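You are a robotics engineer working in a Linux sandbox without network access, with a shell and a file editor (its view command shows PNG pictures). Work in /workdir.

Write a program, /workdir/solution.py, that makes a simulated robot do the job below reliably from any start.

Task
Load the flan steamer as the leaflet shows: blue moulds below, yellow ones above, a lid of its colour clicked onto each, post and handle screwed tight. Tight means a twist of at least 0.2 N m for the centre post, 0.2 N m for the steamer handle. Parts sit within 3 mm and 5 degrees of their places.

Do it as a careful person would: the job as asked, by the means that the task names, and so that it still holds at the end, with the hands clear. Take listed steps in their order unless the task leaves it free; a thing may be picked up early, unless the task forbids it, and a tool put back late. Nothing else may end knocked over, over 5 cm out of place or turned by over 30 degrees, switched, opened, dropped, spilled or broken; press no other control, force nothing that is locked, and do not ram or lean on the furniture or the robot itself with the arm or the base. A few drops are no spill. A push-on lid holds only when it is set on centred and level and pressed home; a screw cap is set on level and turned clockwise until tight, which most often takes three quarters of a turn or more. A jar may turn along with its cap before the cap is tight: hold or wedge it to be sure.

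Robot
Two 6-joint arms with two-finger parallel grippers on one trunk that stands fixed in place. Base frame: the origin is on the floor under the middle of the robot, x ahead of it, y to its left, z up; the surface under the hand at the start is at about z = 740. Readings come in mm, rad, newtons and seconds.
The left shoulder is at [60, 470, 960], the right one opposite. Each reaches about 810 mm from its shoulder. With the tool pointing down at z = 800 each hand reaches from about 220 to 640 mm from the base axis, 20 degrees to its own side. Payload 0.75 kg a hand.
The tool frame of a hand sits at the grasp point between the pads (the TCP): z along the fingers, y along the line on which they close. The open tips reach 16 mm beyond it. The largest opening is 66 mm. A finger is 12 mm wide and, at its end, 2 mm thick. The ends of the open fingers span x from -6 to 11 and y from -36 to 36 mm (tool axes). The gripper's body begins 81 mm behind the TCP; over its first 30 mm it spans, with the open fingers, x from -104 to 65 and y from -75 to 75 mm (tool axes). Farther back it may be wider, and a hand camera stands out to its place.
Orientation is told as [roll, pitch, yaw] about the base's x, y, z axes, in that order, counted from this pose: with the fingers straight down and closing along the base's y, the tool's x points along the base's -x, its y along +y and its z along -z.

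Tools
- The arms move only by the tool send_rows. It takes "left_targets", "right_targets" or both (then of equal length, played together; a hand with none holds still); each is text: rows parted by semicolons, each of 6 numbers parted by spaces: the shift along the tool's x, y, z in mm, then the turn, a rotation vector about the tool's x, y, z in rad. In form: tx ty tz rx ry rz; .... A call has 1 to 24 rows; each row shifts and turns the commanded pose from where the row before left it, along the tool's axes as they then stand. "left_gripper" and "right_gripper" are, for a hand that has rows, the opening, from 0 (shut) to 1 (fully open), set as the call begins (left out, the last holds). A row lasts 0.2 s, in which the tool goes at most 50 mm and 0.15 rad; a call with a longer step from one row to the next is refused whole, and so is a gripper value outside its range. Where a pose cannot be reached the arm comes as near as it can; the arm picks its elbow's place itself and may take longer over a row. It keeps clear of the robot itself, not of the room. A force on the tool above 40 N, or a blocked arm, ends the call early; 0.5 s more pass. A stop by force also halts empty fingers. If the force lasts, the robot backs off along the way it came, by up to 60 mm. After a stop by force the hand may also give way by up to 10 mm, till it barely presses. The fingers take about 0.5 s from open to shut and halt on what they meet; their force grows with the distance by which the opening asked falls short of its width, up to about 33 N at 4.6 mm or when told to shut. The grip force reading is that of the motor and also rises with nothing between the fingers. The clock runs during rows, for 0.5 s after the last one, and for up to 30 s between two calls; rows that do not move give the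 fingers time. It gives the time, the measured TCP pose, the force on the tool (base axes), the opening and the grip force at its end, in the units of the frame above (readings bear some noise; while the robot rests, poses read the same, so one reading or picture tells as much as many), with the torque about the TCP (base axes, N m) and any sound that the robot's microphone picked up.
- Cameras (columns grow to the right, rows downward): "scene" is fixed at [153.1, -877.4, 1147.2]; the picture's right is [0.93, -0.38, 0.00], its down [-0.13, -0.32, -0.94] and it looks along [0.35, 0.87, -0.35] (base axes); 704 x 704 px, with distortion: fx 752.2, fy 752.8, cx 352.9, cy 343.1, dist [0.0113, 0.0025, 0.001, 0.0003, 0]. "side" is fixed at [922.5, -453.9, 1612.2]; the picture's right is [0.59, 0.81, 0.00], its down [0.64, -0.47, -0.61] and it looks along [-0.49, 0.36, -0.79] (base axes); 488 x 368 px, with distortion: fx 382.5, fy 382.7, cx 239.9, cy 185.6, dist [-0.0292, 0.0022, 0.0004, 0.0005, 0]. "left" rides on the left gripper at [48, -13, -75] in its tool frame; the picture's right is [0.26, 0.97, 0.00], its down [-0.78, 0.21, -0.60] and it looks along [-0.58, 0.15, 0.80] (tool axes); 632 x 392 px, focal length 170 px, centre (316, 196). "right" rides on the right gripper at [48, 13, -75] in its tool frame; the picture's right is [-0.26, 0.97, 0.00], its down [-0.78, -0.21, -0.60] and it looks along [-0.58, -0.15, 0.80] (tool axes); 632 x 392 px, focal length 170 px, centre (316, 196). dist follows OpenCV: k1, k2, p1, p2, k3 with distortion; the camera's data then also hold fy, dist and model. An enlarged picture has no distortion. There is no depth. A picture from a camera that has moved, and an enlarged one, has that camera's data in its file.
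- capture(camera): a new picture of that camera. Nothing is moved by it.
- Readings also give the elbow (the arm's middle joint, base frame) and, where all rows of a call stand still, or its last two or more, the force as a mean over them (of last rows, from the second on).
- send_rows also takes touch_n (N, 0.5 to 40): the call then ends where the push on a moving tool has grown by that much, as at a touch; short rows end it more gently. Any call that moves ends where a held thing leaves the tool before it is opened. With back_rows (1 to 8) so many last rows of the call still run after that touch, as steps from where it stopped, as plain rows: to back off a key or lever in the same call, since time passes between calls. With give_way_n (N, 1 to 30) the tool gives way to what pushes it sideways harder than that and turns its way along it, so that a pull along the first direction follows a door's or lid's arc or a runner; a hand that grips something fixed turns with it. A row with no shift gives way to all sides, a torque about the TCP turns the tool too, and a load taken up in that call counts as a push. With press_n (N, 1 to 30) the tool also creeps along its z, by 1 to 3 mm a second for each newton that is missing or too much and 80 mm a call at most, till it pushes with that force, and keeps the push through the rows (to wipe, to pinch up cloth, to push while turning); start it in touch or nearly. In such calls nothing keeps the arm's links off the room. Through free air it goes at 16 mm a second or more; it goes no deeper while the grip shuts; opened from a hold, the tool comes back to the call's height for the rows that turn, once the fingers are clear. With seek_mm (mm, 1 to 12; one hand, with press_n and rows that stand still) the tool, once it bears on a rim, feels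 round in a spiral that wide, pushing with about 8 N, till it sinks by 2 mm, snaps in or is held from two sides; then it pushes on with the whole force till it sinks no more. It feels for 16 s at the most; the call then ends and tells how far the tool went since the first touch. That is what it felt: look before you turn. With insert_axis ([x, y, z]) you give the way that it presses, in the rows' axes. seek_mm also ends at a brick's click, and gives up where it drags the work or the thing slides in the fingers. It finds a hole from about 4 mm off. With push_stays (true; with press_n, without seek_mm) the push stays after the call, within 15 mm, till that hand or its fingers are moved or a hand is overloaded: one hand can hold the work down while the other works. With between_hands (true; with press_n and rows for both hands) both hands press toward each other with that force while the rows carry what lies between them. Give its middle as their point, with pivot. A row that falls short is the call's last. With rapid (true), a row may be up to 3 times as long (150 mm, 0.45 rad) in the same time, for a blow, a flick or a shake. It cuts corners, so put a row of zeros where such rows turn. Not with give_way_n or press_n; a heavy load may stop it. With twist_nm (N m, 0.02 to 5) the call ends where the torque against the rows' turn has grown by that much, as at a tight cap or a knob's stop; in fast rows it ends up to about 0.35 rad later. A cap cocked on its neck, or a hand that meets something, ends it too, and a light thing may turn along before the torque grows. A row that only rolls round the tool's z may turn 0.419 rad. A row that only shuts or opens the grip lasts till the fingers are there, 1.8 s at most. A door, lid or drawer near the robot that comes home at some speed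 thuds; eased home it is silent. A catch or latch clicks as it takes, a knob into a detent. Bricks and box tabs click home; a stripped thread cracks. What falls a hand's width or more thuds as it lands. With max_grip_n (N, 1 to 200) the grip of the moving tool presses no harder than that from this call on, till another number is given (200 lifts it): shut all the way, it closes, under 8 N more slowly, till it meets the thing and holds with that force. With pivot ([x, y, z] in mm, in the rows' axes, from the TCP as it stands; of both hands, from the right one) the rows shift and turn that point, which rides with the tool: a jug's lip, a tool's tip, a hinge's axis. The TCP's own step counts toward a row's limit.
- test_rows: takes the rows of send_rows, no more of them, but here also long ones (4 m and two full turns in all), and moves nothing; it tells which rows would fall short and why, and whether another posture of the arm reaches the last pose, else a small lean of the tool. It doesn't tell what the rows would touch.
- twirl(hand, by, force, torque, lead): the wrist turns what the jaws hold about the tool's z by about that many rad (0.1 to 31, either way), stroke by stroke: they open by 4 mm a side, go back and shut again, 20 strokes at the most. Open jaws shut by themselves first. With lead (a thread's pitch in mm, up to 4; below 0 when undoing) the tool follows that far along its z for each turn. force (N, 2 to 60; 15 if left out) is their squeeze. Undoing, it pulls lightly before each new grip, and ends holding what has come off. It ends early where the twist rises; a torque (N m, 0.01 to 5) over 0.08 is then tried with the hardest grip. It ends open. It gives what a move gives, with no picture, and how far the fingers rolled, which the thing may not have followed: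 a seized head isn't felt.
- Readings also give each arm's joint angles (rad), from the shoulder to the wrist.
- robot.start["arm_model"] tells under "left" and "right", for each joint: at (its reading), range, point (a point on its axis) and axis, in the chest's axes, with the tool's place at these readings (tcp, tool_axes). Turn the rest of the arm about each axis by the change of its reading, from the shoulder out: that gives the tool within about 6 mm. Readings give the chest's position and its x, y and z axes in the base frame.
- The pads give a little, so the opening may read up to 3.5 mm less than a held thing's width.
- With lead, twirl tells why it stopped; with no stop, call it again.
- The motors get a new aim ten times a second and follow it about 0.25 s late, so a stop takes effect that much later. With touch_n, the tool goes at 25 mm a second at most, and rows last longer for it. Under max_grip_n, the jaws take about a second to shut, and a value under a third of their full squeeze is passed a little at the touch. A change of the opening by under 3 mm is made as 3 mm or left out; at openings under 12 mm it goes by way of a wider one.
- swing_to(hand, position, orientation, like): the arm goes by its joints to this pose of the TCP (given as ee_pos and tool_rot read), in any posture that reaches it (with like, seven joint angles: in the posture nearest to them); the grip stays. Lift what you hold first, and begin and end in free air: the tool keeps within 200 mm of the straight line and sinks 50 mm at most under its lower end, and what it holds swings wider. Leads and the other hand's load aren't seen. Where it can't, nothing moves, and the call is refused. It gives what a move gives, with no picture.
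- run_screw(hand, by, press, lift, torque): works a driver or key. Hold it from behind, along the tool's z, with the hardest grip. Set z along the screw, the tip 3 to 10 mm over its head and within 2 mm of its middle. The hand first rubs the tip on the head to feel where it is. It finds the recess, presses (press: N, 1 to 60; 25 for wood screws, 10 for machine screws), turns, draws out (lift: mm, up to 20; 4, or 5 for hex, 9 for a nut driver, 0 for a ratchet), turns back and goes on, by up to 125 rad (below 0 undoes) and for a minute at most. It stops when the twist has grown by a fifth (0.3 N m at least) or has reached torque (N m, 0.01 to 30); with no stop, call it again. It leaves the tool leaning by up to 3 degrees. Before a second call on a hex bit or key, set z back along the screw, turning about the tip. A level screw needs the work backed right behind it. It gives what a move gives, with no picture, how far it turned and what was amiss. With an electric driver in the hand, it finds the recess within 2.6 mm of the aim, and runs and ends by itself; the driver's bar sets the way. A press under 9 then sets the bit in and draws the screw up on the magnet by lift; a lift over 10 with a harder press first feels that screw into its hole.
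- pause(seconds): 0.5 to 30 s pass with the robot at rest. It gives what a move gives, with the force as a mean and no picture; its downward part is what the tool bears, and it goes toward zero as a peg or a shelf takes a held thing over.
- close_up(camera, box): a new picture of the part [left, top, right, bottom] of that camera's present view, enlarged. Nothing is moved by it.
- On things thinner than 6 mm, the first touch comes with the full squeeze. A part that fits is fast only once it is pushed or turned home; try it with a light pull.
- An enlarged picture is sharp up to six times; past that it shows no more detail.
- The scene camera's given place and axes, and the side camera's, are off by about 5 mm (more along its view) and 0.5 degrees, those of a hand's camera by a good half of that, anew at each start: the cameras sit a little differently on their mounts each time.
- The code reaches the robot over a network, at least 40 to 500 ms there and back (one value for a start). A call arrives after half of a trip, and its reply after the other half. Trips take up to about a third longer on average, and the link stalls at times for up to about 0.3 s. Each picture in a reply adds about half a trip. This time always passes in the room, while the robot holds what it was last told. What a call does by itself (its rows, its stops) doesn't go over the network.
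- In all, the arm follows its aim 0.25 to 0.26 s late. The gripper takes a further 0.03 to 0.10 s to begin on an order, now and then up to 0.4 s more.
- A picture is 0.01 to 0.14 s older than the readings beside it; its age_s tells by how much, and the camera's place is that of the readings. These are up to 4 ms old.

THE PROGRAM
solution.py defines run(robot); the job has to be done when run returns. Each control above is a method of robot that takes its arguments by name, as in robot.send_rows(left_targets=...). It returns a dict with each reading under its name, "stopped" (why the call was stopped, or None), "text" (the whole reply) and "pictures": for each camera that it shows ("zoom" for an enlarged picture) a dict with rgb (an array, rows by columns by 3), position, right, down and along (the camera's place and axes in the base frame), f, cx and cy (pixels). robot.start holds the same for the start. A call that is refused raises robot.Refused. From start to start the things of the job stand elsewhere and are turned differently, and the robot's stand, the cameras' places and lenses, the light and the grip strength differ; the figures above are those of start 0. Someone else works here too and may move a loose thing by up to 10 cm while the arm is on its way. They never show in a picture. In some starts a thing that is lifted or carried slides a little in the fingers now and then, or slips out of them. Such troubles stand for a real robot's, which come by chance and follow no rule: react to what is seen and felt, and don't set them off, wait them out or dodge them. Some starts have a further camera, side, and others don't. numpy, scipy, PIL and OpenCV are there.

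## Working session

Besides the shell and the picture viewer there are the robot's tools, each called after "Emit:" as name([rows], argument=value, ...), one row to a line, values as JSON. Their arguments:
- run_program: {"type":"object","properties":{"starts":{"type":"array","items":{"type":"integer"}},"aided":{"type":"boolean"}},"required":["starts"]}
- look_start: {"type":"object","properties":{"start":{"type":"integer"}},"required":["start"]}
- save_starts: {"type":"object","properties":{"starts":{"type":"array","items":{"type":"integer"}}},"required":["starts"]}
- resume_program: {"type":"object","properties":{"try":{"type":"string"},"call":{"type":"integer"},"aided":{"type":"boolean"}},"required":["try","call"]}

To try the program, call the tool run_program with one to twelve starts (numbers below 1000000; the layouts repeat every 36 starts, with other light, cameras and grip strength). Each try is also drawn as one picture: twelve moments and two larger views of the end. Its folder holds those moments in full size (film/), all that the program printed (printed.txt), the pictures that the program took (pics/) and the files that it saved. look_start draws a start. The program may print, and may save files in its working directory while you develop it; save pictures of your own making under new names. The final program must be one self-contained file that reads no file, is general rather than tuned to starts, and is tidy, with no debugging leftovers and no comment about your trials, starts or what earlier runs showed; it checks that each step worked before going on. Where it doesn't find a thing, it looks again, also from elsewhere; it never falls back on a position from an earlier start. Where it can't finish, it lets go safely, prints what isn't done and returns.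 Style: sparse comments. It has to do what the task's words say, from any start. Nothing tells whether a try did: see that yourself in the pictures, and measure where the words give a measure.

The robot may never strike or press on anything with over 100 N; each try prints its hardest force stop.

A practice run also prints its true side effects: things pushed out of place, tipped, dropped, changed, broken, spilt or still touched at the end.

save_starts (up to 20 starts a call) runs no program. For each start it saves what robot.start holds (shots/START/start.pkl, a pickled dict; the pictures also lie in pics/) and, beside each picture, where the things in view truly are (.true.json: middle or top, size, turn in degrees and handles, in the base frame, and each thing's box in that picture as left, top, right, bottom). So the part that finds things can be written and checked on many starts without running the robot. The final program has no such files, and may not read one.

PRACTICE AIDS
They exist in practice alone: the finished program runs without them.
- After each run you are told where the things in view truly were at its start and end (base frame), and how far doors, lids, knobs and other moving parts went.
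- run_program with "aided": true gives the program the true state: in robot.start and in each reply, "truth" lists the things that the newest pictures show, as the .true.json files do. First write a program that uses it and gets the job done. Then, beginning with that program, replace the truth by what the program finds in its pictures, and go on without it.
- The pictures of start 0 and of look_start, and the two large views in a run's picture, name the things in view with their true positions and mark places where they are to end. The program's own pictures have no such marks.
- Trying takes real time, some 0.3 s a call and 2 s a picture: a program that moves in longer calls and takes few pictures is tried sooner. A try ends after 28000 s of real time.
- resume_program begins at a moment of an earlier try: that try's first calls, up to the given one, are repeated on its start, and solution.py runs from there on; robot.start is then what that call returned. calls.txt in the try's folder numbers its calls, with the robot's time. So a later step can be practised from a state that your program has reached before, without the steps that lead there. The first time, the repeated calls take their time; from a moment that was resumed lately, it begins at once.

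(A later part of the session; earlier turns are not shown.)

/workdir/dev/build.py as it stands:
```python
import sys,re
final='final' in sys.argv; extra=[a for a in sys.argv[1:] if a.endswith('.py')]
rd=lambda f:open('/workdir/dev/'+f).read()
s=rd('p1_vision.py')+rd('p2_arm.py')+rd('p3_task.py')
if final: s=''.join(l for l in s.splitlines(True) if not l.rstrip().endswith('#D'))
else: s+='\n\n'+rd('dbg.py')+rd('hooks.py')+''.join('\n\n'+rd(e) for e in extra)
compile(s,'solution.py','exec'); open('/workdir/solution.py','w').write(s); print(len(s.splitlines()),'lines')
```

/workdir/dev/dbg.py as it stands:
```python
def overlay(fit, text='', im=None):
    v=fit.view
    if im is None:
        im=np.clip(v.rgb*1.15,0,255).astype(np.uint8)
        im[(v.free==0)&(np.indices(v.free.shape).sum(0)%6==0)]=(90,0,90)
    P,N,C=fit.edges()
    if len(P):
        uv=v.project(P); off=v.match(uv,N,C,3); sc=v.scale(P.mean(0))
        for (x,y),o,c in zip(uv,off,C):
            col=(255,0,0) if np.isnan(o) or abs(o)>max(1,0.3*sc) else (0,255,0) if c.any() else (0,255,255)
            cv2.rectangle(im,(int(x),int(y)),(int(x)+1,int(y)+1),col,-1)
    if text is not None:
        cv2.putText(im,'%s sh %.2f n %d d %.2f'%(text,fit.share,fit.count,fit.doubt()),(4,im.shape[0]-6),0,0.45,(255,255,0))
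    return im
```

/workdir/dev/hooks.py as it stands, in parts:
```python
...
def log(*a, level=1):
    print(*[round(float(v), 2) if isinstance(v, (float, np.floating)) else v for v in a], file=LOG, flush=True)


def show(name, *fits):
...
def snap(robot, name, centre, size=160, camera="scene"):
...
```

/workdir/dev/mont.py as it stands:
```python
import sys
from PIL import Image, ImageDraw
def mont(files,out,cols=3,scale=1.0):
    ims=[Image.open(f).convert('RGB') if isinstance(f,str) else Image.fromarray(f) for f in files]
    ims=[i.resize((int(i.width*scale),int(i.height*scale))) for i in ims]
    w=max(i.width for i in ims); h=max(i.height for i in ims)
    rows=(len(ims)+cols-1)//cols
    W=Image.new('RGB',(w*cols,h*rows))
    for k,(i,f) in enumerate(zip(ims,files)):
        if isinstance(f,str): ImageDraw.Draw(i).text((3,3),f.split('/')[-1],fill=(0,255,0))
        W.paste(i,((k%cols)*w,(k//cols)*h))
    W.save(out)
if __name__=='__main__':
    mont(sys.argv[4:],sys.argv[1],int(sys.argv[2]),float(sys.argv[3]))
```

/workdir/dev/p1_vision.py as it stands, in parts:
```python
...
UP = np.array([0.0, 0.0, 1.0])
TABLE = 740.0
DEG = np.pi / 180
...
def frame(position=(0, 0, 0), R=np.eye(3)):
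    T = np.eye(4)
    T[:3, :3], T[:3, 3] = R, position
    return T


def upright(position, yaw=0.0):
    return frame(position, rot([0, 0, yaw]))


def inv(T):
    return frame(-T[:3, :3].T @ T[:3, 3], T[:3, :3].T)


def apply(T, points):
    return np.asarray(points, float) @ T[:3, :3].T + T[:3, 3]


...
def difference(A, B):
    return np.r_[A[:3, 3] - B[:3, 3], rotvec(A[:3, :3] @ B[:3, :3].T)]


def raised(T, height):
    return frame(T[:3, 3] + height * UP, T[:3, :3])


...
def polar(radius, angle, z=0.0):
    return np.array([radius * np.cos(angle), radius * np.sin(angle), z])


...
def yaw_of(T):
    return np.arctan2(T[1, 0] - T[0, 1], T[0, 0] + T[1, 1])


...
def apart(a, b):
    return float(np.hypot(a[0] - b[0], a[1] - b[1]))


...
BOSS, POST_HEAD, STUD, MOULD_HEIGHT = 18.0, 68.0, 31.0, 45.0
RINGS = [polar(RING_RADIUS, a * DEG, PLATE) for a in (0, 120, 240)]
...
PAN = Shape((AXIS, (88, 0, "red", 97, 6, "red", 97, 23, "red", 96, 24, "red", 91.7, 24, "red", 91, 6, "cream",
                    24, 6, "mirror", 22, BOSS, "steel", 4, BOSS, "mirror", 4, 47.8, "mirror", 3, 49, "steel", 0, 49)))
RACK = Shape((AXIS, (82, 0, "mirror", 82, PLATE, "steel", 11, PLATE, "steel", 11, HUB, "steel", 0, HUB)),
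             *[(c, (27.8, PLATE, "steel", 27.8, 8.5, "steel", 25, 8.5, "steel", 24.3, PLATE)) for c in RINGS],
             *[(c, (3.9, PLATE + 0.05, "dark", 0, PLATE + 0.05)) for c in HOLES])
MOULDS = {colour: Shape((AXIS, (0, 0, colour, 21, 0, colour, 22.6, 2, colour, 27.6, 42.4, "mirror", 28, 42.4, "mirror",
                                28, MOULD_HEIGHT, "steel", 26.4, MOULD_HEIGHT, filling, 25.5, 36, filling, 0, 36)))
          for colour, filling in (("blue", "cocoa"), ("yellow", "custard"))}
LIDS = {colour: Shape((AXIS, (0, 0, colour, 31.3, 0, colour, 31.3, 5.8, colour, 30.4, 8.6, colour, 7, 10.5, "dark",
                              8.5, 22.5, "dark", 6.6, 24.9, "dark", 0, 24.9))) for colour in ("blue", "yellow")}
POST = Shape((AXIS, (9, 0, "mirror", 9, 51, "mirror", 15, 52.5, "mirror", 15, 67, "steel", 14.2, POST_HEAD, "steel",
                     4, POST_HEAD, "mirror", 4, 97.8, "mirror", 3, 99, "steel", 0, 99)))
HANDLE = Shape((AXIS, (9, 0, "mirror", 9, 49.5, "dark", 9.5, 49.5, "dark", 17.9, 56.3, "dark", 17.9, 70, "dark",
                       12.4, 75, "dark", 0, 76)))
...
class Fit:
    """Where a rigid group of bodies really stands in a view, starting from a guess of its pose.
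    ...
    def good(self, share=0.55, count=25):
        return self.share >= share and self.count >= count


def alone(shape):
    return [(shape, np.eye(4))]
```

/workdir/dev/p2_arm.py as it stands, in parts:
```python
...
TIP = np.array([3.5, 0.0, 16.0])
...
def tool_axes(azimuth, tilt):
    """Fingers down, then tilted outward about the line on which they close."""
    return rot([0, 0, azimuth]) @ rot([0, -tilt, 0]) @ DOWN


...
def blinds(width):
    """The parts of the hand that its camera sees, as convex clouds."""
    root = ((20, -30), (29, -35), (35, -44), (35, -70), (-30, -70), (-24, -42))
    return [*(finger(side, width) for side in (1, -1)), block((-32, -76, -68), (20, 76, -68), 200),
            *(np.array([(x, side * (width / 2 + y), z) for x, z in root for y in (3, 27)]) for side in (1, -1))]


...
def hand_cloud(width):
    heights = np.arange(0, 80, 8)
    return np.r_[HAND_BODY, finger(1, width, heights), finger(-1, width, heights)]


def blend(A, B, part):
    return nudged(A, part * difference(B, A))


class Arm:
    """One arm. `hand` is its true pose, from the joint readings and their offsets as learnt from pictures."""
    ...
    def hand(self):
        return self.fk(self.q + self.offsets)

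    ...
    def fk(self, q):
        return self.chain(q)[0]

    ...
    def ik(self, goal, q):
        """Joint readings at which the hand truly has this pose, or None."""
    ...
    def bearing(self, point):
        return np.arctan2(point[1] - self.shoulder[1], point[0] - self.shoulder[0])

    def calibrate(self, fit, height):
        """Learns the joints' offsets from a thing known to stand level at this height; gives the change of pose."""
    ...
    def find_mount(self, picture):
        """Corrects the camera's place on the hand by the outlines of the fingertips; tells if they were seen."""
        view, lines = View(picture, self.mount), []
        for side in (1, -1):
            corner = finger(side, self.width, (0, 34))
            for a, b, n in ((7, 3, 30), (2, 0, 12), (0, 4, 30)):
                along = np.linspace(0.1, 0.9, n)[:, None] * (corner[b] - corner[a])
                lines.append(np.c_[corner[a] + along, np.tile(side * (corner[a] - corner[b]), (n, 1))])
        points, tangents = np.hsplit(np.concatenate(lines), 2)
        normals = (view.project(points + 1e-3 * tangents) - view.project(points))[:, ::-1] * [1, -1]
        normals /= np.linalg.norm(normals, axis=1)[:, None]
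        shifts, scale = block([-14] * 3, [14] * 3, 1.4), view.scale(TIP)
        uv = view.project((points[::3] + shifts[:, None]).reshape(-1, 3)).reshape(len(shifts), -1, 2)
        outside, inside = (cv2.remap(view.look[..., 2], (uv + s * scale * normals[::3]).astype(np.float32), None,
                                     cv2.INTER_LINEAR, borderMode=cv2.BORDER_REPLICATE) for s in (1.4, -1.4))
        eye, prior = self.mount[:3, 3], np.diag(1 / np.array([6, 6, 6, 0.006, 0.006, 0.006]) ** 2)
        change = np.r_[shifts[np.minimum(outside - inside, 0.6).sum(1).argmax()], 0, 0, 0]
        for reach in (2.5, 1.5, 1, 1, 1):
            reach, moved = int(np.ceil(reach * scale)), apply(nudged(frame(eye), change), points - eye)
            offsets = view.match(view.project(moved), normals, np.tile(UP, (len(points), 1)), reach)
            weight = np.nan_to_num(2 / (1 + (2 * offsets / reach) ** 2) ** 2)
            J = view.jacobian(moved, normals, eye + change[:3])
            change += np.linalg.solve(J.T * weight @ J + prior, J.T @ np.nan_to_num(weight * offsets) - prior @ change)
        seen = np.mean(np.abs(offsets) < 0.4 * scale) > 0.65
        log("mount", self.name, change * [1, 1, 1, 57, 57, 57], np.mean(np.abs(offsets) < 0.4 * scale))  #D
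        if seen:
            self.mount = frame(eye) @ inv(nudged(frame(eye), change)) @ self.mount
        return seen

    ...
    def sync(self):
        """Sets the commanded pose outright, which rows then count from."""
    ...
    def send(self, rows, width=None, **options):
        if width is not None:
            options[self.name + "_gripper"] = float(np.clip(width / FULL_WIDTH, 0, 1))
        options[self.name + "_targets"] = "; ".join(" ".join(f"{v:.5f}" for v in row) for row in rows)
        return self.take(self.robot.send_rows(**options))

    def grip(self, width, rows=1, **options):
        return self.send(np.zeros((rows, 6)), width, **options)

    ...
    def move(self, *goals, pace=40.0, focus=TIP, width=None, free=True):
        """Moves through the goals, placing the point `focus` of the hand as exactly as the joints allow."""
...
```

View /tmp/a.png

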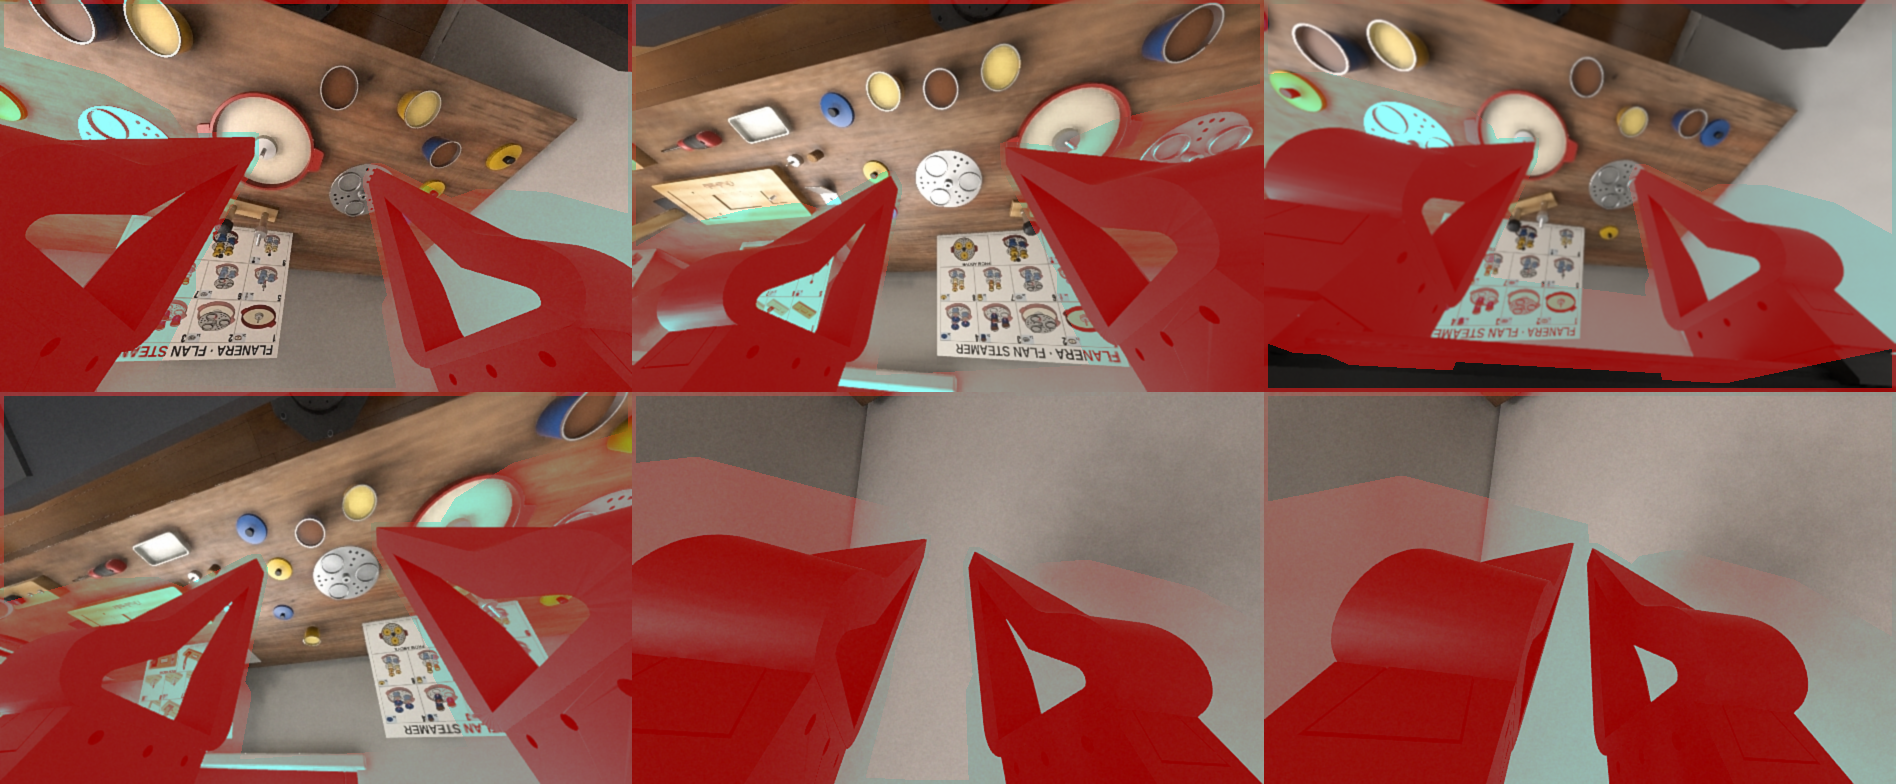

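```bash
cd /workdir/dev; python - <<'EOF'
s=open('p2_arm.py').read()
s=s.replace("root = ((20, -30), (29, -35), (35, -44), (35, -70), (-30, -70), (-24, -42))","root = ((17, -32), (24, -38), (28, -47), (28, -70), (-26, -70), (-22, -45))").replace("for y in (3, 27)","for y in (8, 27)").replace("0.006, 0.006, 0.006]) ** 2)\n        change","0.008, 0.008, 0.008]) ** 2)\n        change")
open('p2_arm.py','w').write(s)
EOF
cat > p3_task.py <<'EOF'


# ---------------------------------------------------------------- the things on the table

class Kind:
    """A sort of part: where the fingers pinch it, how wide it is there, and how far they open for it."""

    def __init__(self, name, shape, pinch=0.0, depth=0.0, width=0.0, gape=0.0):
        self.name, self.shape, self.pinch, self.width, self.gape = name, shape, pinch, width, gape
        self.pad = TIP - [1, 0, depth]


PAN_KIND = Kind("pan", PAN)
RACK_KIND = Kind("rack", RACK, 14, 8, 22, 38)
MOULD_KINDS = {c: Kind(c + " mould", MOULDS[c], 42, 11, 56, 66) for c in MOULDS}
LID_KINDS = {c: Kind(c + " lid", LIDS[c], 21.5, 7.5, 17, 38) for c in LIDS}
POST_KIND = Kind("post", POST, 60, 9, 30, 48)
HANDLE_KIND = Kind("handle", HANDLE, 63, 9, 35, 54)


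class Thing:
    def __init__(self, kind, pose):
        self.kind, self.shape, self.pose = kind, kind.shape, pose
        self.floor = pose[2, 3]
        self.place = None
        self.held = None

    @property
    def at(self):
        return self.pose[:3, 3]

    def level(self):
        return upright([*self.at[:2], self.floor], yaw_of(self.pose))

    def cloud(self, margin=0.0, pose=None):
        """Points round the thing's outline."""
        circles = self.shape.circles[np.hypot(*self.shape.circles[:, :2].T) == 0]
        ring = np.array([polar(1, a) for a in np.arange(12) * 30 * DEG])
        points = np.concatenate([ring * (r + margin) + [0, 0, z] for _, _, r, z in circles])
        return apply(self.pose if pose is None else pose, points)


def clearance(points, things):
    """Least distance from the points to the things, taken as solid below their circles."""
    least = np.inf
    for thing in things:
        circles = thing.shape.circles[thing.shape.circles[:, 2] > 3.95]
        centres = apply(thing.pose, circles[:, [0, 1, 3]])
        aside = np.linalg.norm(points[:, None, :2] - centres[:, :2], axis=2) - circles[:, 2]
        least = min(least, np.maximum(aside, points[:, None, 2] - centres[:, 2]).min())
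    return least


def hand_at(kind, pose, azimuth, tilt):
    R = pose[:3, :3] @ tool_axes(azimuth - yaw_of(pose), tilt)
    return frame(apply(pose, kind.pinch * UP) - R @ kind.pad, R)


# ---------------------------------------------------------------- the job

class Job:
    def __init__(self, robot):
        self.robot = robot
        self.left, self.right = self.arms = Arm(robot, "left"), Arm(robot, "right")
        self.things, self.pan, self.stack = [], None, []

    def around(self, point, *but, within=260):
        return [t for t in self.things if t not in but and apart(t.at, point) < within]

    def fit(self, view, thing, guess=None, **options):
        guess = thing.level() if guess is None else guess
        others = [(t.shape, t.pose) for t in self.around(guess[:3, 3], thing, within=170)]
        return Fit(view, guess, alone(thing.shape), others, **options)

    def sight(self, arm, thing, search=6.0, lean=0.015):
        """Looks where a thing stands; tells whether it is there."""
        view = arm.view(thing.cloud(search + 4, thing.level()))
        fit = self.fit(view, thing, spread=(6, 4, lean, 0.05), search=search)
        show("sight " + thing.kind.name, fit)  #D
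        if fit.good():
            thing.pose = arm.calibrate(fit, thing.floor) @ fit.pose
        return fit.good()

    def travel(self, arm, goal, width=None, **options):
        """Goes to the goal over everything that is in the way."""
        start, load = arm.hand, arm.load
        cloud = hand_cloud(arm.width if width is None else max(width, arm.width))
        if load:
            cloud = np.r_[cloud, load.cloud(0, load.held)]
        things = [t for t in self.things if t is not load]
        n = int(apart(start[:3, 3], goal[:3, 3]) / 20) + 3
        poses = [blend(start, goal, k / n) for k in range(n + 1)]
        height = min(start[2, 3], goal[2, 3])
        for pose in poses:
            while True:
                points = apply(raised(pose, max(height - pose[2, 3], 0)), cloud)
                if points[:, 2].min() > TABLE + 12 and clearance(points, self.around(pose[:3, 3], load, within=350)) > 14:
                    break
                height += 5
        over = [raised(pose, max(height - pose[2, 3], 0)) for pose in (start, goal)]
        stops = [pose for pose, end in zip(over, (start, goal)) if pose[2, 3] > end[2, 3] + 1]
        return arm.move(*stops, goal, width=width, **options)

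    def pick(self, arm, thing, azimuth, tilt):
        kind = thing.kind
        goal = lambda: hand_at(kind, thing.pose, azimuth, tilt)
        clear = thing.shape.height - kind.pinch + 12
        self.travel(arm, raised(goal(), clear + 45), kind.gape)
        if not self.sight(arm, thing, 30):
            return False
        for height in (clear + 8, 0):
            arm.move(raised(goal(), height), pace=20)
            self.sight(arm, thing)
            log("pick off", difference(arm.hand, raised(goal(), height)) * [1, 1, 1, 57, 57, 57])  #D
        arm.grip(0, 2)
        log("gripped", arm.width, arm.reply[arm.name + "_gripper_force"])  #D
        thing.held, arm.load = inv(arm.hand) @ thing.pose, thing
        arm.move(raised(arm.hand, 25), pace=15)
        self.in_hand(arm, arm.view(thing.cloud(6, arm.hand @ thing.held)))
        return True

    def in_hand(self, arm, view, search=4.0):
        thing = arm.load
        fit = Fit(view, arm.hand @ thing.held, alone(thing.shape), spread=(2, 2, 0.04, 0.04), search=search)
        show("held " + thing.kind.name, fit)  #D
        log("   slid", difference(inv(arm.hand) @ fit.pose, thing.held) * [1, 1, 1, 57, 57, 57], "w", arm.width)  #D
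        if fit.good():
            thing.held = inv(arm.hand) @ fit.pose
        thing.pose = arm.hand @ thing.held
        return fit.good()

    def sight_steamer(self, arm, view, search=4.0, but=None):
        parts = [t for t in self.stack if t is not but]
        others = [(t.shape, t.pose) for t in self.around(self.pan.at, *parts)]
        fit = Fit(view, self.pan.level(), [(t.shape, t.place) for t in parts], others, (5, 4, 0.015, 0.03), search)
        show("steamer", fit)  #D
        if fit.good(0.45):
            pose = arm.calibrate(fit, TABLE) @ fit.pose
            view.pose = arm.hand @ arm.mount
            for t in self.stack:
                t.pose = pose @ t.place
        return fit.good(0.45)
EOF
cat > x1.py <<'EOF'
def truth_things(job, colours):
    kinds={'steamer pan':PAN_KIND,'flan rack':RACK_KIND,'centre post':POST_KIND}
    for t in job.robot.start['truth']:
        c=t['centre']; col='blue' if any(apart(c,b)<10 for b in colours) else 'yellow'
        k=kinds.get(t['name']) or (MOULD_KINDS if 'mould' in t['name'] else LID_KINDS)[col]
        job.things.append(Thing(k,upright((c[0],c[1],t['foot_top_z'][0]),(t['yaw']+90)*DEG)))
    job.things.append(Thing(HANDLE_KIND,upright((614.6,14,754))))
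    job.pan=[t for t in job.things if t.kind is PAN_KIND][0]; job.pan.place=np.eye(4); job.stack=[job.pan]
def near(job,p): return min(job.things,key=lambda t:apart(t.at,p))
def setdown(job,arm,thing,place,azimuth,tilt,heights,blind=False,press=3):
    foot=thing.held[:3,3]
    hand0=hand_at(thing.kind,job.pan.level()@place,azimuth,tilt)
    if thing.kind is not RACK_KIND: place=upright(place[:3,3],yaw_of(hand0@thing.held)-yaw_of(job.pan.pose))
    goal=lambda h: raised(job.pan.pose@place,h)@inv(thing.held)
    for i,h in enumerate(heights):
        if i==0: job.travel(arm,goal(h),pace=30,focus=foot)
        else: arm.move(goal(h),pace=12,focus=foot)
        thing.pose=arm.hand@thing.held
        view=arm.view(np.r_[job.pan.cloud(5),thing.cloud(3)])
        job.in_hand(arm,view)
        if not blind: job.sight_steamer(arm,view,15 if i==0 else 3)
        thing.pose=arm.hand@thing.held
        log('OFF',h,difference(thing.pose,job.pan.pose@place)*[1,1,1,57,57,57])
    r=arm.move(goal(-press),pace=8,focus=foot,free=False)
    thing.pose=arm.hand@thing.held
    view=arm.view(np.r_[job.pan.cloud(5),thing.cloud(3)]); job.in_hand(arm,view)
    if not blind: job.sight_steamer(arm,view,3)
    log('DOWN',difference(thing.pose,job.pan.pose@place)*[1,1,1,57,57,57],arm.reply['text'].split('\n')[-1] if 0 else '')
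    snap(job.robot,'down',thing.at+[0,0,20],200)
    return place
def letgo(job,arm,thing,place):
    arm.grip(thing.kind.gape,2); arm.load=None
    arm.move(raised(arm.hand,45),pace=15)
    view=arm.view(np.r_[job.pan.cloud(5),thing.cloud(3)]); job.sight_steamer(arm,view,4)
    fit=job.fit(view,thing,job.pan.pose@place,spread=(3,3,0.03,0.03),search=4); show('placed',fit)
    thing.place=inv(job.pan.pose)@fit.pose; thing.pose=fit.pose; job.stack.append(thing)
    log('PLACED',difference(thing.place,place)*[1,1,1,57,57,57])
    r=snap(job.robot,'placed',thing.at+[0,0,20],200)
    log([(t['name'],t['centre'],t['yaw'],t['tilt'],t['foot_top_z']) for t in r.get('truth',[]) if apart(t['centre'],job.pan.at)<100])
def run(robot):
    job=Job(robot); L=job.left; truth_things(job,[(306,184),(312,-145),(359,421),(316,-363),(578,483),(587,-368)])
    for a in job.arms: a.find_mount(robot.start['pictures'][a.name]); a.sync()
    job.right.move(frame((330,-470,1000),tool_axes(0,0)))
    az=L.bearing(job.pan.at); tilt=10*DEG
    for h,t,s in ((200,0,50),(130,30,20),(60,10,10)):
        L.move(frame(job.pan.at+[0,0,h],tool_axes(az,t*DEG))); job.sight(L,job.pan,s,0.08 if h==200 else 0.02); log('offsets',L.offsets*1e3)
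    rack=near(job,(510,324)); job.pick(L,rack,az+yaw_of(rack.pose),tilt); log('offsets',L.offsets*1e3)
    place=setdown(job,L,rack,frame([0,0,BOSS]),az,tilt,(50,36),True)
    letgo(job,L,rack,place)
    m=near(job,(306,184)); job.pick(L,m,L.bearing(m.at),tilt)
    place=setdown(job,L,m,rack.place@frame(RINGS[1]),az,tilt,(45,22,10))
    letgo(job,L,m,place)
    lid=near(job,(578,483)); job.pick(L,lid,L.bearing(lid.at),tilt)
    place=setdown(job,L,lid,m.place@frame([0,0,MOULD_HEIGHT]),az,tilt,(40,15,5),press=0)
    for k in range(6):
        r=L.send([np.r_[-4*UP@L.hand[:3,:3],0,0,0]]); 
        log('press',k,(L.hand@lid.held)[:3,3]-m.at,r['left_wrist_force'],r['stopped'],[l for l in r['text'].split('\n') if not l.startswith(('left','right','time','chest'))])
    snap(robot,'pressed',lid.at,120)
    L.aim=L.ik(raised(L.fk(L.aim+L.offsets),-24),L.aim)
    L.move(raised(L.hand,0.5),free=False)
    letgo(job,L,lid,place)
EOF
python build.py x1.py
```

```text
846 lines
```

Emit:
run_program(starts=[0], aided=true)

```text
start 0: the program ran to its end; ended at 65 s after 81 calls; force stops 0; side effects: none; picture: runs/009_start0/film.png
truly, at the start (base frame, mm): steamer pan middle [440.0, 80.0, 764.0], turned -90.0 degrees; flan rack middle [510.0, 324.0, 750.0], turned -89.0 degrees; flan mould middle [306.0, 184.0, 762.0], turned -89.0 degrees; flan mould middle [312.0, -145.0, 762.0], turned -89.0 degrees; flan mould middle [359.0, 421.0, 762.0], turned -58.0 degrees; flan rack middle [512.0, -170.0, 750.0], turned -5.0 degrees; flan mould middle [301.0, -53.0, 762.0], turned -88.0 degrees; flan mould middle [301.0, 326.0, 762.0], turned -92.0 degrees; flan mould middle [300.0, -240.0, 762.0], turned -73.0 degrees; flan lid middle [316.0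, -363.0, 752.0], turned 139.0 degrees; flan lid middle [578.0, 483.0, 752.0], turned -174.0 degrees; flan lid middle [587.0, -368.0, 752.0], turned -104.0 degrees; centre post middle [626.0, 94.0, 803.0], turned -98.0 degrees; flan lid middle [342.0, 598.0, 752.0], turned -42.0 degrees; flan lid middle [460.0, -343.0, 752.0], turned -107.0 degrees; flan lid middle [462.0, 497.0, 752.0], turned -25.0 degrees
truly, at the end (base frame, mm): steamer pan middle [440.0, 80.0, 764.0], turned -90.0 degrees; flan rack middle [440.0, 79.0, 768.0], turned -90.0 degrees; flan mould middle [415.0, 123.0, 783.0], turned -83.0 degrees; flan mould middle [312.0, -145.0, 762.0], turned -89.0 degrees; flan mould middle [359.0, 421.0, 762.0], turned -58.0 degrees; flan rack middle [512.0, -170.0, 750.0], turned -5.0 degrees; flan mould middle [301.0, -53.0, 762.0], turned -88.0 degrees; flan mould middle [301.0, 326.0, 762.0], turned -92.0 degrees; flan mould middle [300.0, -240.0, 762.0], turned -73.0 degrees; flan lid middle [316.0, -363.0, 752.0], turned 139.0 degrees; flan lid middle [415.0, 124.0, 814.0], turned 137.0 degrees; flan lid middle [587.0, -368.0, 752.0], turned -104.0 degrees; centre post middle [626.0, 94.0, 803.0], turned -98.0 degrees; flan lid middle [342.0, 598.0, 752.0], turned -42.0 degrees; flan lid middle [460.0, -343.0, 752.0], turned -107.0 degrees; flan lid middle [462.0, 497.0, 752.0], turned -25.0 degrees
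```

```bash
cd /workdir/runs/009_start0; cut -c1-230 log.txt; python ../../dev/mont.py /tmp/a.png 4 0.75 v0*.jpg;  python ../../dev/mont.py /tmp/b.png 4 0.65 s0*.jpg
```

```text
mount left [ 5.2 -2.2 -5.4  0.2  0.2 -0.1] 0.94
mount right [-0.3  0.3 -3.6  0.   0.2 -0.1] 0.97
  move r 9 [1.2 0.9 2.9] dq [ -2.   0. -10.   7.   8.  -1.] by [-917. -603.  850.    0. -269. -910.] F [3.9, 0.6, 1.0]
  move l 7 [-1.4  2.8  0.6] dq [ -2. -11.  18.   1.  -2.   1.] by [ -94.  509. -591.    0.   58. -889.] F [-7.7, 8.1, -2.3]
  v001 sight pan | [430.1  74.5 741.7] lean 3.7 yaw -0.1 sh 0.82 n 309
offsets [  0.    1.3   0.6 -62.1  -5.1   0.2]
  move l 5 [-0.6 -0.7  0.7] dq [ 3.  1. -7. -9. 11. 11.] by [  -28.  -256.   787.    92. -1055.   -56.] F [5.7, -5.2, -2.5]
  v002 sight pan | [449.2  92.3 740.9] lean 0.4 yaw -0.2 sh 0.71 n 275
offsets [  0.    1.5   0.9 -60.9  -2.8   9.3]
  move l 3 [-0.2  1.2  0. ] dq [ -1.  -5.  10.  -1.  -8. -13.] by [   0.  265. -303.  -19.  378.    0.] F [-6.7, 5.6, 0.8]
  v003 sight pan | [447.7  91.5 741.5] lean 0.2 yaw 0.3 sh 0.83 n 250
offsets [  0.    2.5   0.6 -62.3  -1.9  10. ]
  move l 7 [-1.8  3.5  1.4] dq [-6. -9. 10.  1.  1. -9.] by [-490. -223.  318.  111.  -69. -526.] F [6.7, -2.4, -1.8]
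  v004 sight rack | [513.  337.1 741.1] lean 0.2 yaw 1.1 sh 0.91 n 231
  move l 2 [-0.7  0.5 -0.7] dq [-2. -2.  7.  5. -8. -7.] by [-26.  80.   9.  23. -86. -49.] F [1.1, -0.7, 2.5]
  v005 sight rack | [511.4 337.3 740.7] lean 0.3 yaw 1.1 sh 0.92 n 253
pick off [ 0.8  0.8 -0.6 -0.2 -0.3 -0.1]
  move l 2 [-0.6  1.  -2.9] dq [-1.  6. -1. -4. -2.  0.] by [  5.  57.   1.   0. -51.   0.] F [-1.0, 1.2, 3.3]
  v006 sight rack | [512.5 337.1 741.2] lean 0.1 yaw 0.9 sh 0.99 n 243
pick off [-1.4  1.2 -3.6  0.4  0.4 -0.2]
gripped 21.1 32.9
  move l 2 [ 0.6 -0.6 -3.1] dq [ 1. 11. -9.  0.  4.  1.] by [ -3. -55.  -2.   0.  57.   0.] F [-1.5, 0.0, -6.2]
  v007 held rack | [513.  336.6 762. ] lean 0.5 yaw 0.8 sh 0.98 n 220
   slid [ 0.2 -0.1  0.9 -0.  -0.1 -0. ] w 21.1
offsets [  0.    3.7   0.9 -65.4  -4.3  12.1]
  move l 10 [-2.2 -3.2 -2.6] dq [  6.  12. -14.   2.  11.  -3.] by [ 524.   95. -369. -131.  242.  609.] F [-6.2, 6.0, -1.2]
  v008 held rack | [445.5  88.8 806.4] lean 0.5 yaw -0.2 sh 0.96 n 231
   slid [ 0.  0. -0.  0.  0.  0.] w 21.1
OFF 50 [-2.2 -3.1 47.4  0.3  0.4 -0.5]
  move l 2 [-0.3 -0.4 -1.7] dq [ 4.  6. -5. -9.  3.  7.] by [ -7.  10.  24.   0. -43.   0.] F [1.1, -0.5, 1.7]
  v009 held rack | [447.3  91.5 793.3] lean 0.3 yaw 0.2 sh 0.96 n 231
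   slid [ 0.  0.  0. -0.  0.  0.] w 21.1
OFF 36 [-0.3 -0.4 34.3  0.4 -0.  -0.1]
  move l 5 [ 1.  -0.1  3. ] dq [-1. -4. -3.  0.  5.  0.] by [ -1.  63.  20.   0. -87.   0.] F [0.2, 1.6, 6.8]
  v010 held rack | [448.5  91.8 759. ] lean 0.1 yaw 0.2 sh 0.98 n 157
   slid [ 0.1 -0.1  0.   0.1  0.2  0.1] w 21.1
DOWN [ 0.9 -0.1 -0.   0.2 -0.1 -0.1] 
  move l 3 [-0.3 -2.8  2.8] dq [ 4. -2. -6.  0.  3.  0.] by [  0. -78. -20.   0.  98.   0.] F [-0.8, 1.2, -4.0]
  v012 steamer | [448.2  93.  739.7] lean 0.1 yaw 0.3 sh 0.64 n 149
  v013 placed | [448.2  92.3 758.8] lean 0.1 yaw 0.8 sh 0.89 n 221
PLACED [ 0.2 -0.7  1.1  0.1 -0.   0.5]
[('steamer pan', [440.0, 80.0, 764.0], -90.0, 0, [740.0, 789.0]), ('flan rack', [440.0, 79.0, 768.0], -90.0, 0, [758.0, 778.0])]
  move l 5 [ 1.6 -1.8  3.2] dq [-1. -4. -7.  2.  5.  7.] by [  92. -496.  771.    0. -279.   23.] F [3.4, -4.4, -1.2]
  v015 sight blue mould | [313.  193.2 740.5] lean 0.1 yaw 1.0 sh 0.88 n 245
  move l 3 [ 0.1 -0.7  2.2] dq [-1. -6. -0.  5.  3. -2.] by [ -29.   89.   41.    0. -122.  -51.] F [1.1, -1.9, 2.3]
  v016 sight blue mould | [312.2 193.7 740.3] lean 0.1 yaw 1.0 sh 0.85 n 343
pick off [ 1.  -1.2  2.3  0.  -0.1 -0.3]
  move l 2 [ 2.1  1.2 -1.1] dq [ -7.   3.   0.   5.  -6. -21.] by [  0.  65.  17.   0. -81.   0.] F [1.2, -1.2, 1.7]
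  v017 sight blue mould | [312.3 193.4 740.2] lean 0.1 yaw 1.0 sh 0.83 n 320
pick off [ 1.7  1.5 -1.1 -0.  -0.3 -0.9]
gripped 54.7 33.4
  move l 2 [-0.1 -0.8 -1.5] dq [ 0.  6. -3.  5. -1.  4.] by [  0. -68. -10.   0.  78.   0.] F [-0.6, 0.4, -4.4]
  v018 held blue mould | [313.3 194.8 763.5] lean 1.2 yaw 1.4 sh 0.73 n 271
   slid [ 0.9  2.3  0.1  0.9 -0.3 -0.2] w 54.7
  move l 6 [-0.7  1.9 -1.1] dq [-2.  1.  1.  2.  5. -2.] by [ -72.  209. -543.  -31.  335.    0.] F [-6.2, 4.9, -0.6]
  v019 held blue mould | [419.9 140.5 804.6] lean 0.4 yaw 4.6 sh 0.69 n 229
   slid [-0.   0.   0.1 -0.  -0.   0. ] w 54.7
  v020 steamer | [447.4  92.3 738.8] lean 0.3 yaw 0.4 sh 0.49 n 287
OFF 45 [ 0.1  2.6 44.9  0.5  0.5 -0.7]
  move l 2 [1.8 1.5 0.3] dq [-3.  0. -1. -4.  0. -4.] by [  3.  37.  25.   0. -73.  23.] F [1.2, -0.8, 1.2]
  v021 held blue mould | [421.3 139.5 782.2] lean 0.2 yaw 5.4 sh 0.59 n 212
   slid [ 0.2 -0.  -0.1 -0.   0.2  0. ] w 54.7
  v022 steamer | [447.5  92.7 739.3] lean 0.2 yaw 0.3 sh 0.62 n 332
OFF 22 [ 1.4  1.2 21.9 -0.  -0.   0.1]
  move l 2 [ 0.4  0.1 -0.1] dq [-1. -1.  2.  2. -4.  0.] by [  3.  22.   8.   0. -29.   0.] F [0.0, -0.4, 2.2]
  v023 held blue mould | [420.3 138.3 770.2] lean 0.3 yaw 5.3 sh 0.50 n 207
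   slid [-0.1 -0.   0.1  0.  -0.1 -0. ] w 54.7
  v024 steamer | [447.1  91.5 740. ] lean 0.3 yaw 0.2 sh 0.63 n 340
OFF 10 [ 0.6  1.2  9.1 -0.3  0.   0.2]
  move l 2 [ 1.2 -0.   2.6] dq [-2. -6.  2.  2. -1.  0.] by [  2.  26.   0.   0. -24.   0.] F [-0.7, 2.3, 5.9]
  v025 held blue mould | [420.8 137.1 760.7] lean 0.4 yaw 5.4 sh 0.54 n 199
   slid [-0.  -0.   0.   0.1 -0.  -0. ] w 54.7
  v026 steamer | [447.1  91.6 740.2] lean 0.3 yaw -0.3 sh 0.32 n 353
DOWN [ 1.2 -0.  -0.4 -0.5 -0.   0.2] 
  move l 3 [ 0.4 -0.3  1. ] dq [ 0. -3.  3.  2. -5.  0.] by [  0. -82. -31.   0. 112.   0.] F [-0.2, 0.5, -2.9]
  v028 steamer | [447.   92.2 739.6] lean 0.2 yaw 0.2 sh 0.64 n 459
  v029 placed | [420.9 137.  760.9] lean 0.2 yaw 5.2 sh 0.76 n 174
PLACED [ 1.5 -1.   0.4  0.1  0.4  0. ]
[('steamer pan', [440.0, 80.0, 764.0], -90.0, 0, [740.0, 789.0]), ('flan rack', [440.0, 79.0, 768.0], -90.0, 0, [758.0, 778.0]), ('flan mould', [414.0, 125.0, 783.0], -84.0, 0, [761.0, 806.0])]
  move l 10 [1.  0.9 3.8] dq [-2. -3. -9.  0. 13.  0.] by [-778.  116. -139.   23.   29.   28.] F [-7.0, 1.0, 0.0]
  v031 sight blue lid | [576.3 496.6 739.6] lean 0.1 yaw -84.0 sh 0.84 n 155
  move l 3 [ 0.6 -2.3  0.2] dq [ 4.  2. -4.  3.  3.  5.] by [ -25.   65.   37.    0. -103.  -34.] F [0.1, 0.1, 1.9]
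  v032 sight blue lid | [576.7 496.1 739.6] lean 0.2 yaw -84.0 sh 0.77 n 194
pick off [ 0.2 -1.9  0.2  0.3 -0.  -0.2]
  move l 2 [-0.3 -0.7 -0.5] dq [ 1.  1.  0.  0.  1. -7.] by [ -3.  46.   5.   0. -51.   0.] F [1.7, -0.7, 1.3]
  v033 sight blue lid | [575.5 496.9 739.2] lean 0.4 yaw -84.0 sh 0.66 n 172
pick off [ 0.7 -1.6  0.1  0.4 -0.2 -0.5]
gripped 14.8 32.7
  move l 2 [ 0.9 -0.7 -1.4] dq [ 0.  3.  0.  5. -7. -4.] by [  0. -49.  -5.   0.  54.   0.] F [-0.5, -1.0, -4.5]
  v034 held blue lid | [577.2 494.7 763.6] lean 1.5 yaw -83.8 sh 0.85 n 126
   slid [-0.6 -1.5 -0.5  1.1  0.1 -0.5] w 14.8
  move l 14 [-0.9  2.5 -0.3] dq [-1. -8. 15. -3. -9. -2.] by [ 804. -220.   83.  -32.  130.    7.] F [-6.2, 4.5, -0.7]
  v035 held blue lid | [420.2 139.5 845.6] lean 0.5 yaw -130.5 sh 0.50 n 121
   slid [-0.  -0.   0.  -0.  -0.1  0. ] w 14.8
  v036 steamer | [447.4  92.7 739.3] lean 0.3 yaw 0.2 sh 0.52 n 339
OFF 40 [-1.2  2.1 40.  -0.  -0.1 -0.1]
  move l 3 [-1.3  0.5 -2.5] dq [ 2.  3.  4.  0. -3. -3.] by [  0.  46.  15.   0. -60.   0.] F [0.9, -0.7, 2.2]
  v037 held blue lid | [420.1 137.7 817.9] lean 0.4 yaw -130.9 sh 0.35 n 121
   slid [-0.1 -0.   0.3 -0.2  0.   0. ] w 14.8
  v038 steamer | [446.6  91.6 739.4] lean 0.3 yaw 0.1 sh 0.54 n 279
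OFF 15 [-0.9  1.4 12.5  0.3  0.1 -0.4]
  move l 1 [ 0.1  0.4 -0. ] dq [ 0.  0. -1.  0.  2.  0.] by [  0.  15.   4.   0. -23.   0.] F [0.8, -0.9, 1.6]
  v039 held blue lid | [421.1 136.7 810.3] lean 0.5 yaw -130.9 sh 0.35 n 113
   slid [-0.2  0.   0.5 -0.2  0.   0. ] w 14.8
  v040 steamer | [447.   91.3 740.8] lean 0.4 yaw 0.1 sh 0.51 n 272
OFF 5 [-0.2  0.7  3.7  0.1  0.1 -0.5]
  move l 1 [-0.6  1.1 -1.1] dq [ 0.  3. -2.  0.  6.  0.] by [  0.   6.   4.   0. -13.   0.] F [0.6, -0.8, 2.0]
  v041 held blue lid | [420.4 137.1 805.6] lean 0.3 yaw -131.0 sh 0.37 n 115
   slid [-0.1 -0.   0.3 -0.1  0.1  0. ] w 14.8
  v042 steamer | [446.4  91.8 740. ] lean 0.1 yaw 0.0 sh 0.53 n 265
DOWN [-0.4  0.6 -0.6  0.2  0.1 -0.4] 
press 0 [ 0.2  0.1 40.8] [0.2, -1.0, 3.2] None []
press 1 [ 0.3 -0.5 39.4] [-0.4, -0.1, 6.9] None []
press 2 [ 1.8 -1.5 39.7] [-1.1, 1.7, 12.2] None []
press 3 [ 2.6 -2.3 39.7] [-2.3, 3.4, 16.0] None []
press 4 [ 4.6 -3.8 39.7] [-1.6, 2.8, 17.6] None []
press 5 [ 6.9 -5.6 40.3] [-2.4, 3.5, 19.4] None []
  move l 1 [-0.9 -0.5  0.4] dq [ 0. -3.  4.  6. -3.  0.] by [ 0. -1.  0.  0.  0.  0.] F [5.2, -4.0, -0.1]
  move l 3 [ 1.2 -0.5  0.7] dq [  0.   4. -11.   0.   9.   0.] by [  0. -73. -44.   0. 118.   0.] F [-0.7, 0.0, -3.1]
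  v045 steamer | [447.   91.6 739.5] lean 0.1 yaw -0.2 sh 0.64 n 381
  v046 placed | [422.  135.  801.4] lean 0.2 yaw -130.8 sh 0.63 n 158
PLACED [ 0.3 -1.6 -4.5 -0.1 -0.1 -0. ]
[('steamer pan', [440.0, 80.0, 764.0], -90.0, 0, [740.0, 789.0]), ('flan rack', [440.0, 79.0, 768.0], -90.0, 0, [758.0, 778.0]), ('flan mould', [415.0, 123.0, 783.0], -83.0, 0, [761.0, 806.0]), ('flan lid', [415.0, 124.0, 814.0], 
```

View /tmp/b.png

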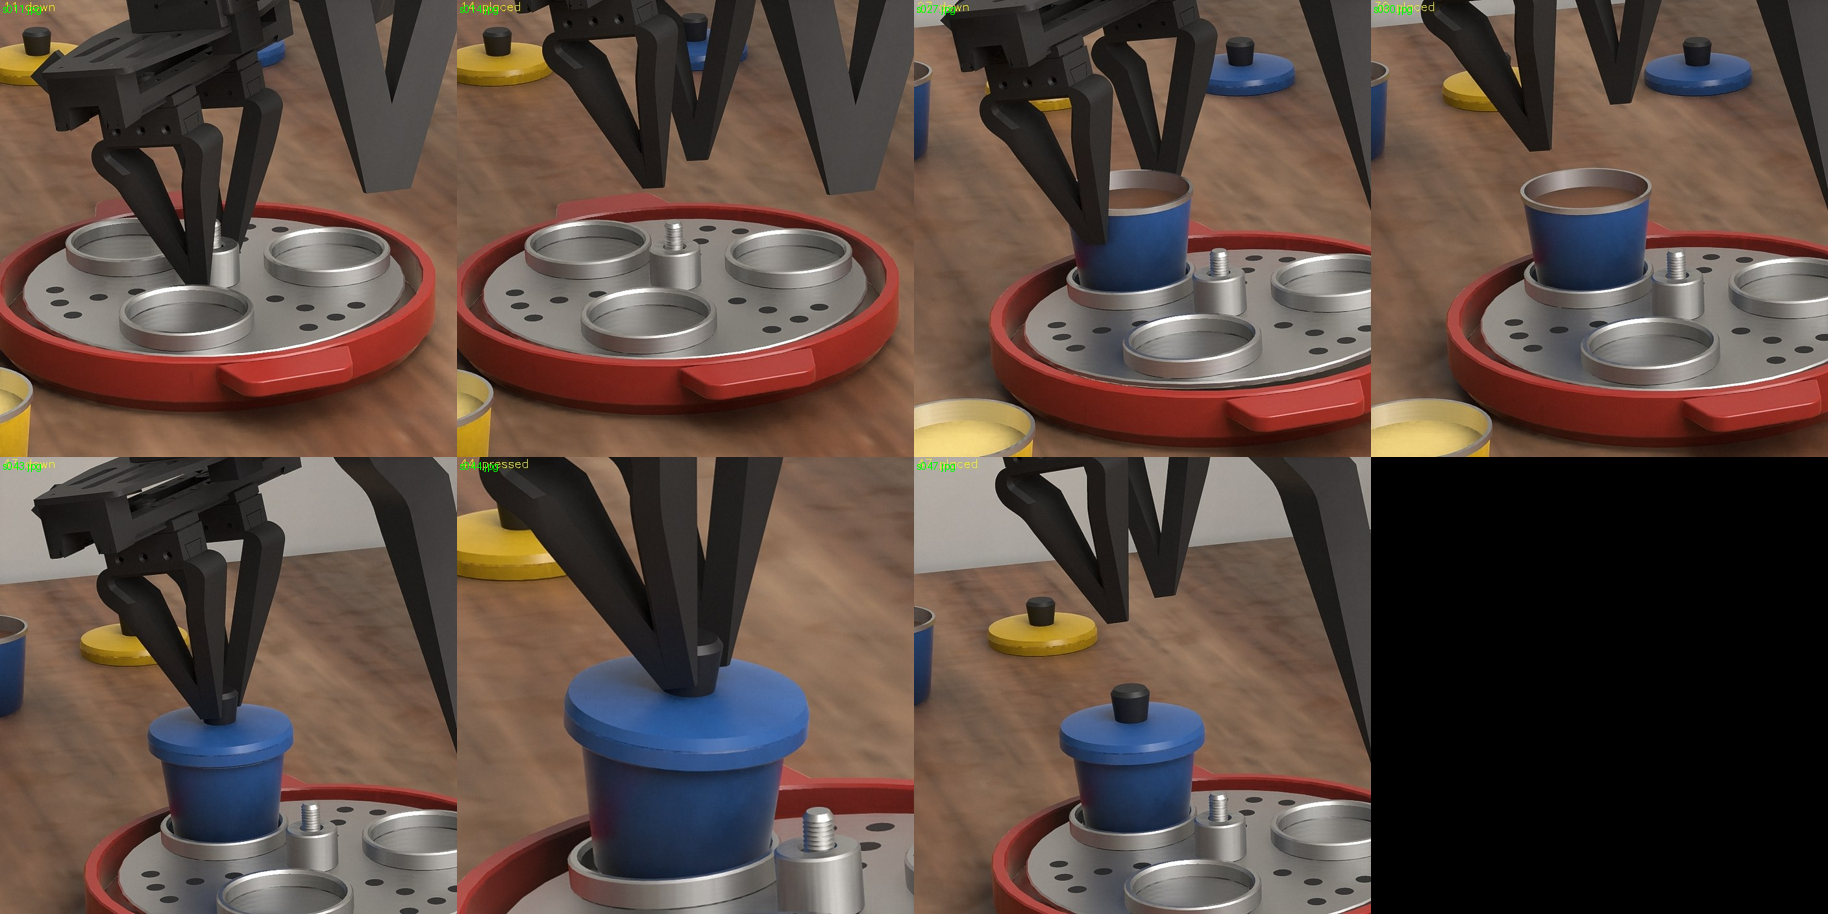

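```bash
cd /workdir/runs/009_start0; ls | grep -v jpg; tail -16 calls.txt | cut -c1-250; cat printed.txt | head; grep -o "('flan lid'.*" log.txt
```

```text
calls.txt
film
film.png
log.txt
pics
printed.txt
solution.py
66 55.1 s close_up
67 56.0 s send_rows
68 56.1 s close_up
69 56.3 s close_up
70 57.2 s send_rows
71 58.0 s send_rows
72 58.8 s send_rows
73 59.6 s send_rows
74 60.4 s send_rows
75 61.2 s send_rows
76 61.3 s close_up
77 62.1 s send_rows
78 63.3 s send_rows
79 64.5 s send_rows
80 64.6 s close_up
81 64.8 s close_up
('flan lid', [415.0, 124.0, 814.0], 137.0, 0, [801.0, 826.0])]
```

```bash
cd /workdir/runs/009_start0; python ../../dev/mont.py /tmp/a.png 3 1 v006.jpg v009.jpg v012.jpg v017.jpg v023.jpg v024.jpg v026.jpg v028.jpg v033.jpg v039.jpg v040.jpg v046.jpg
```

```text
(no output)
```

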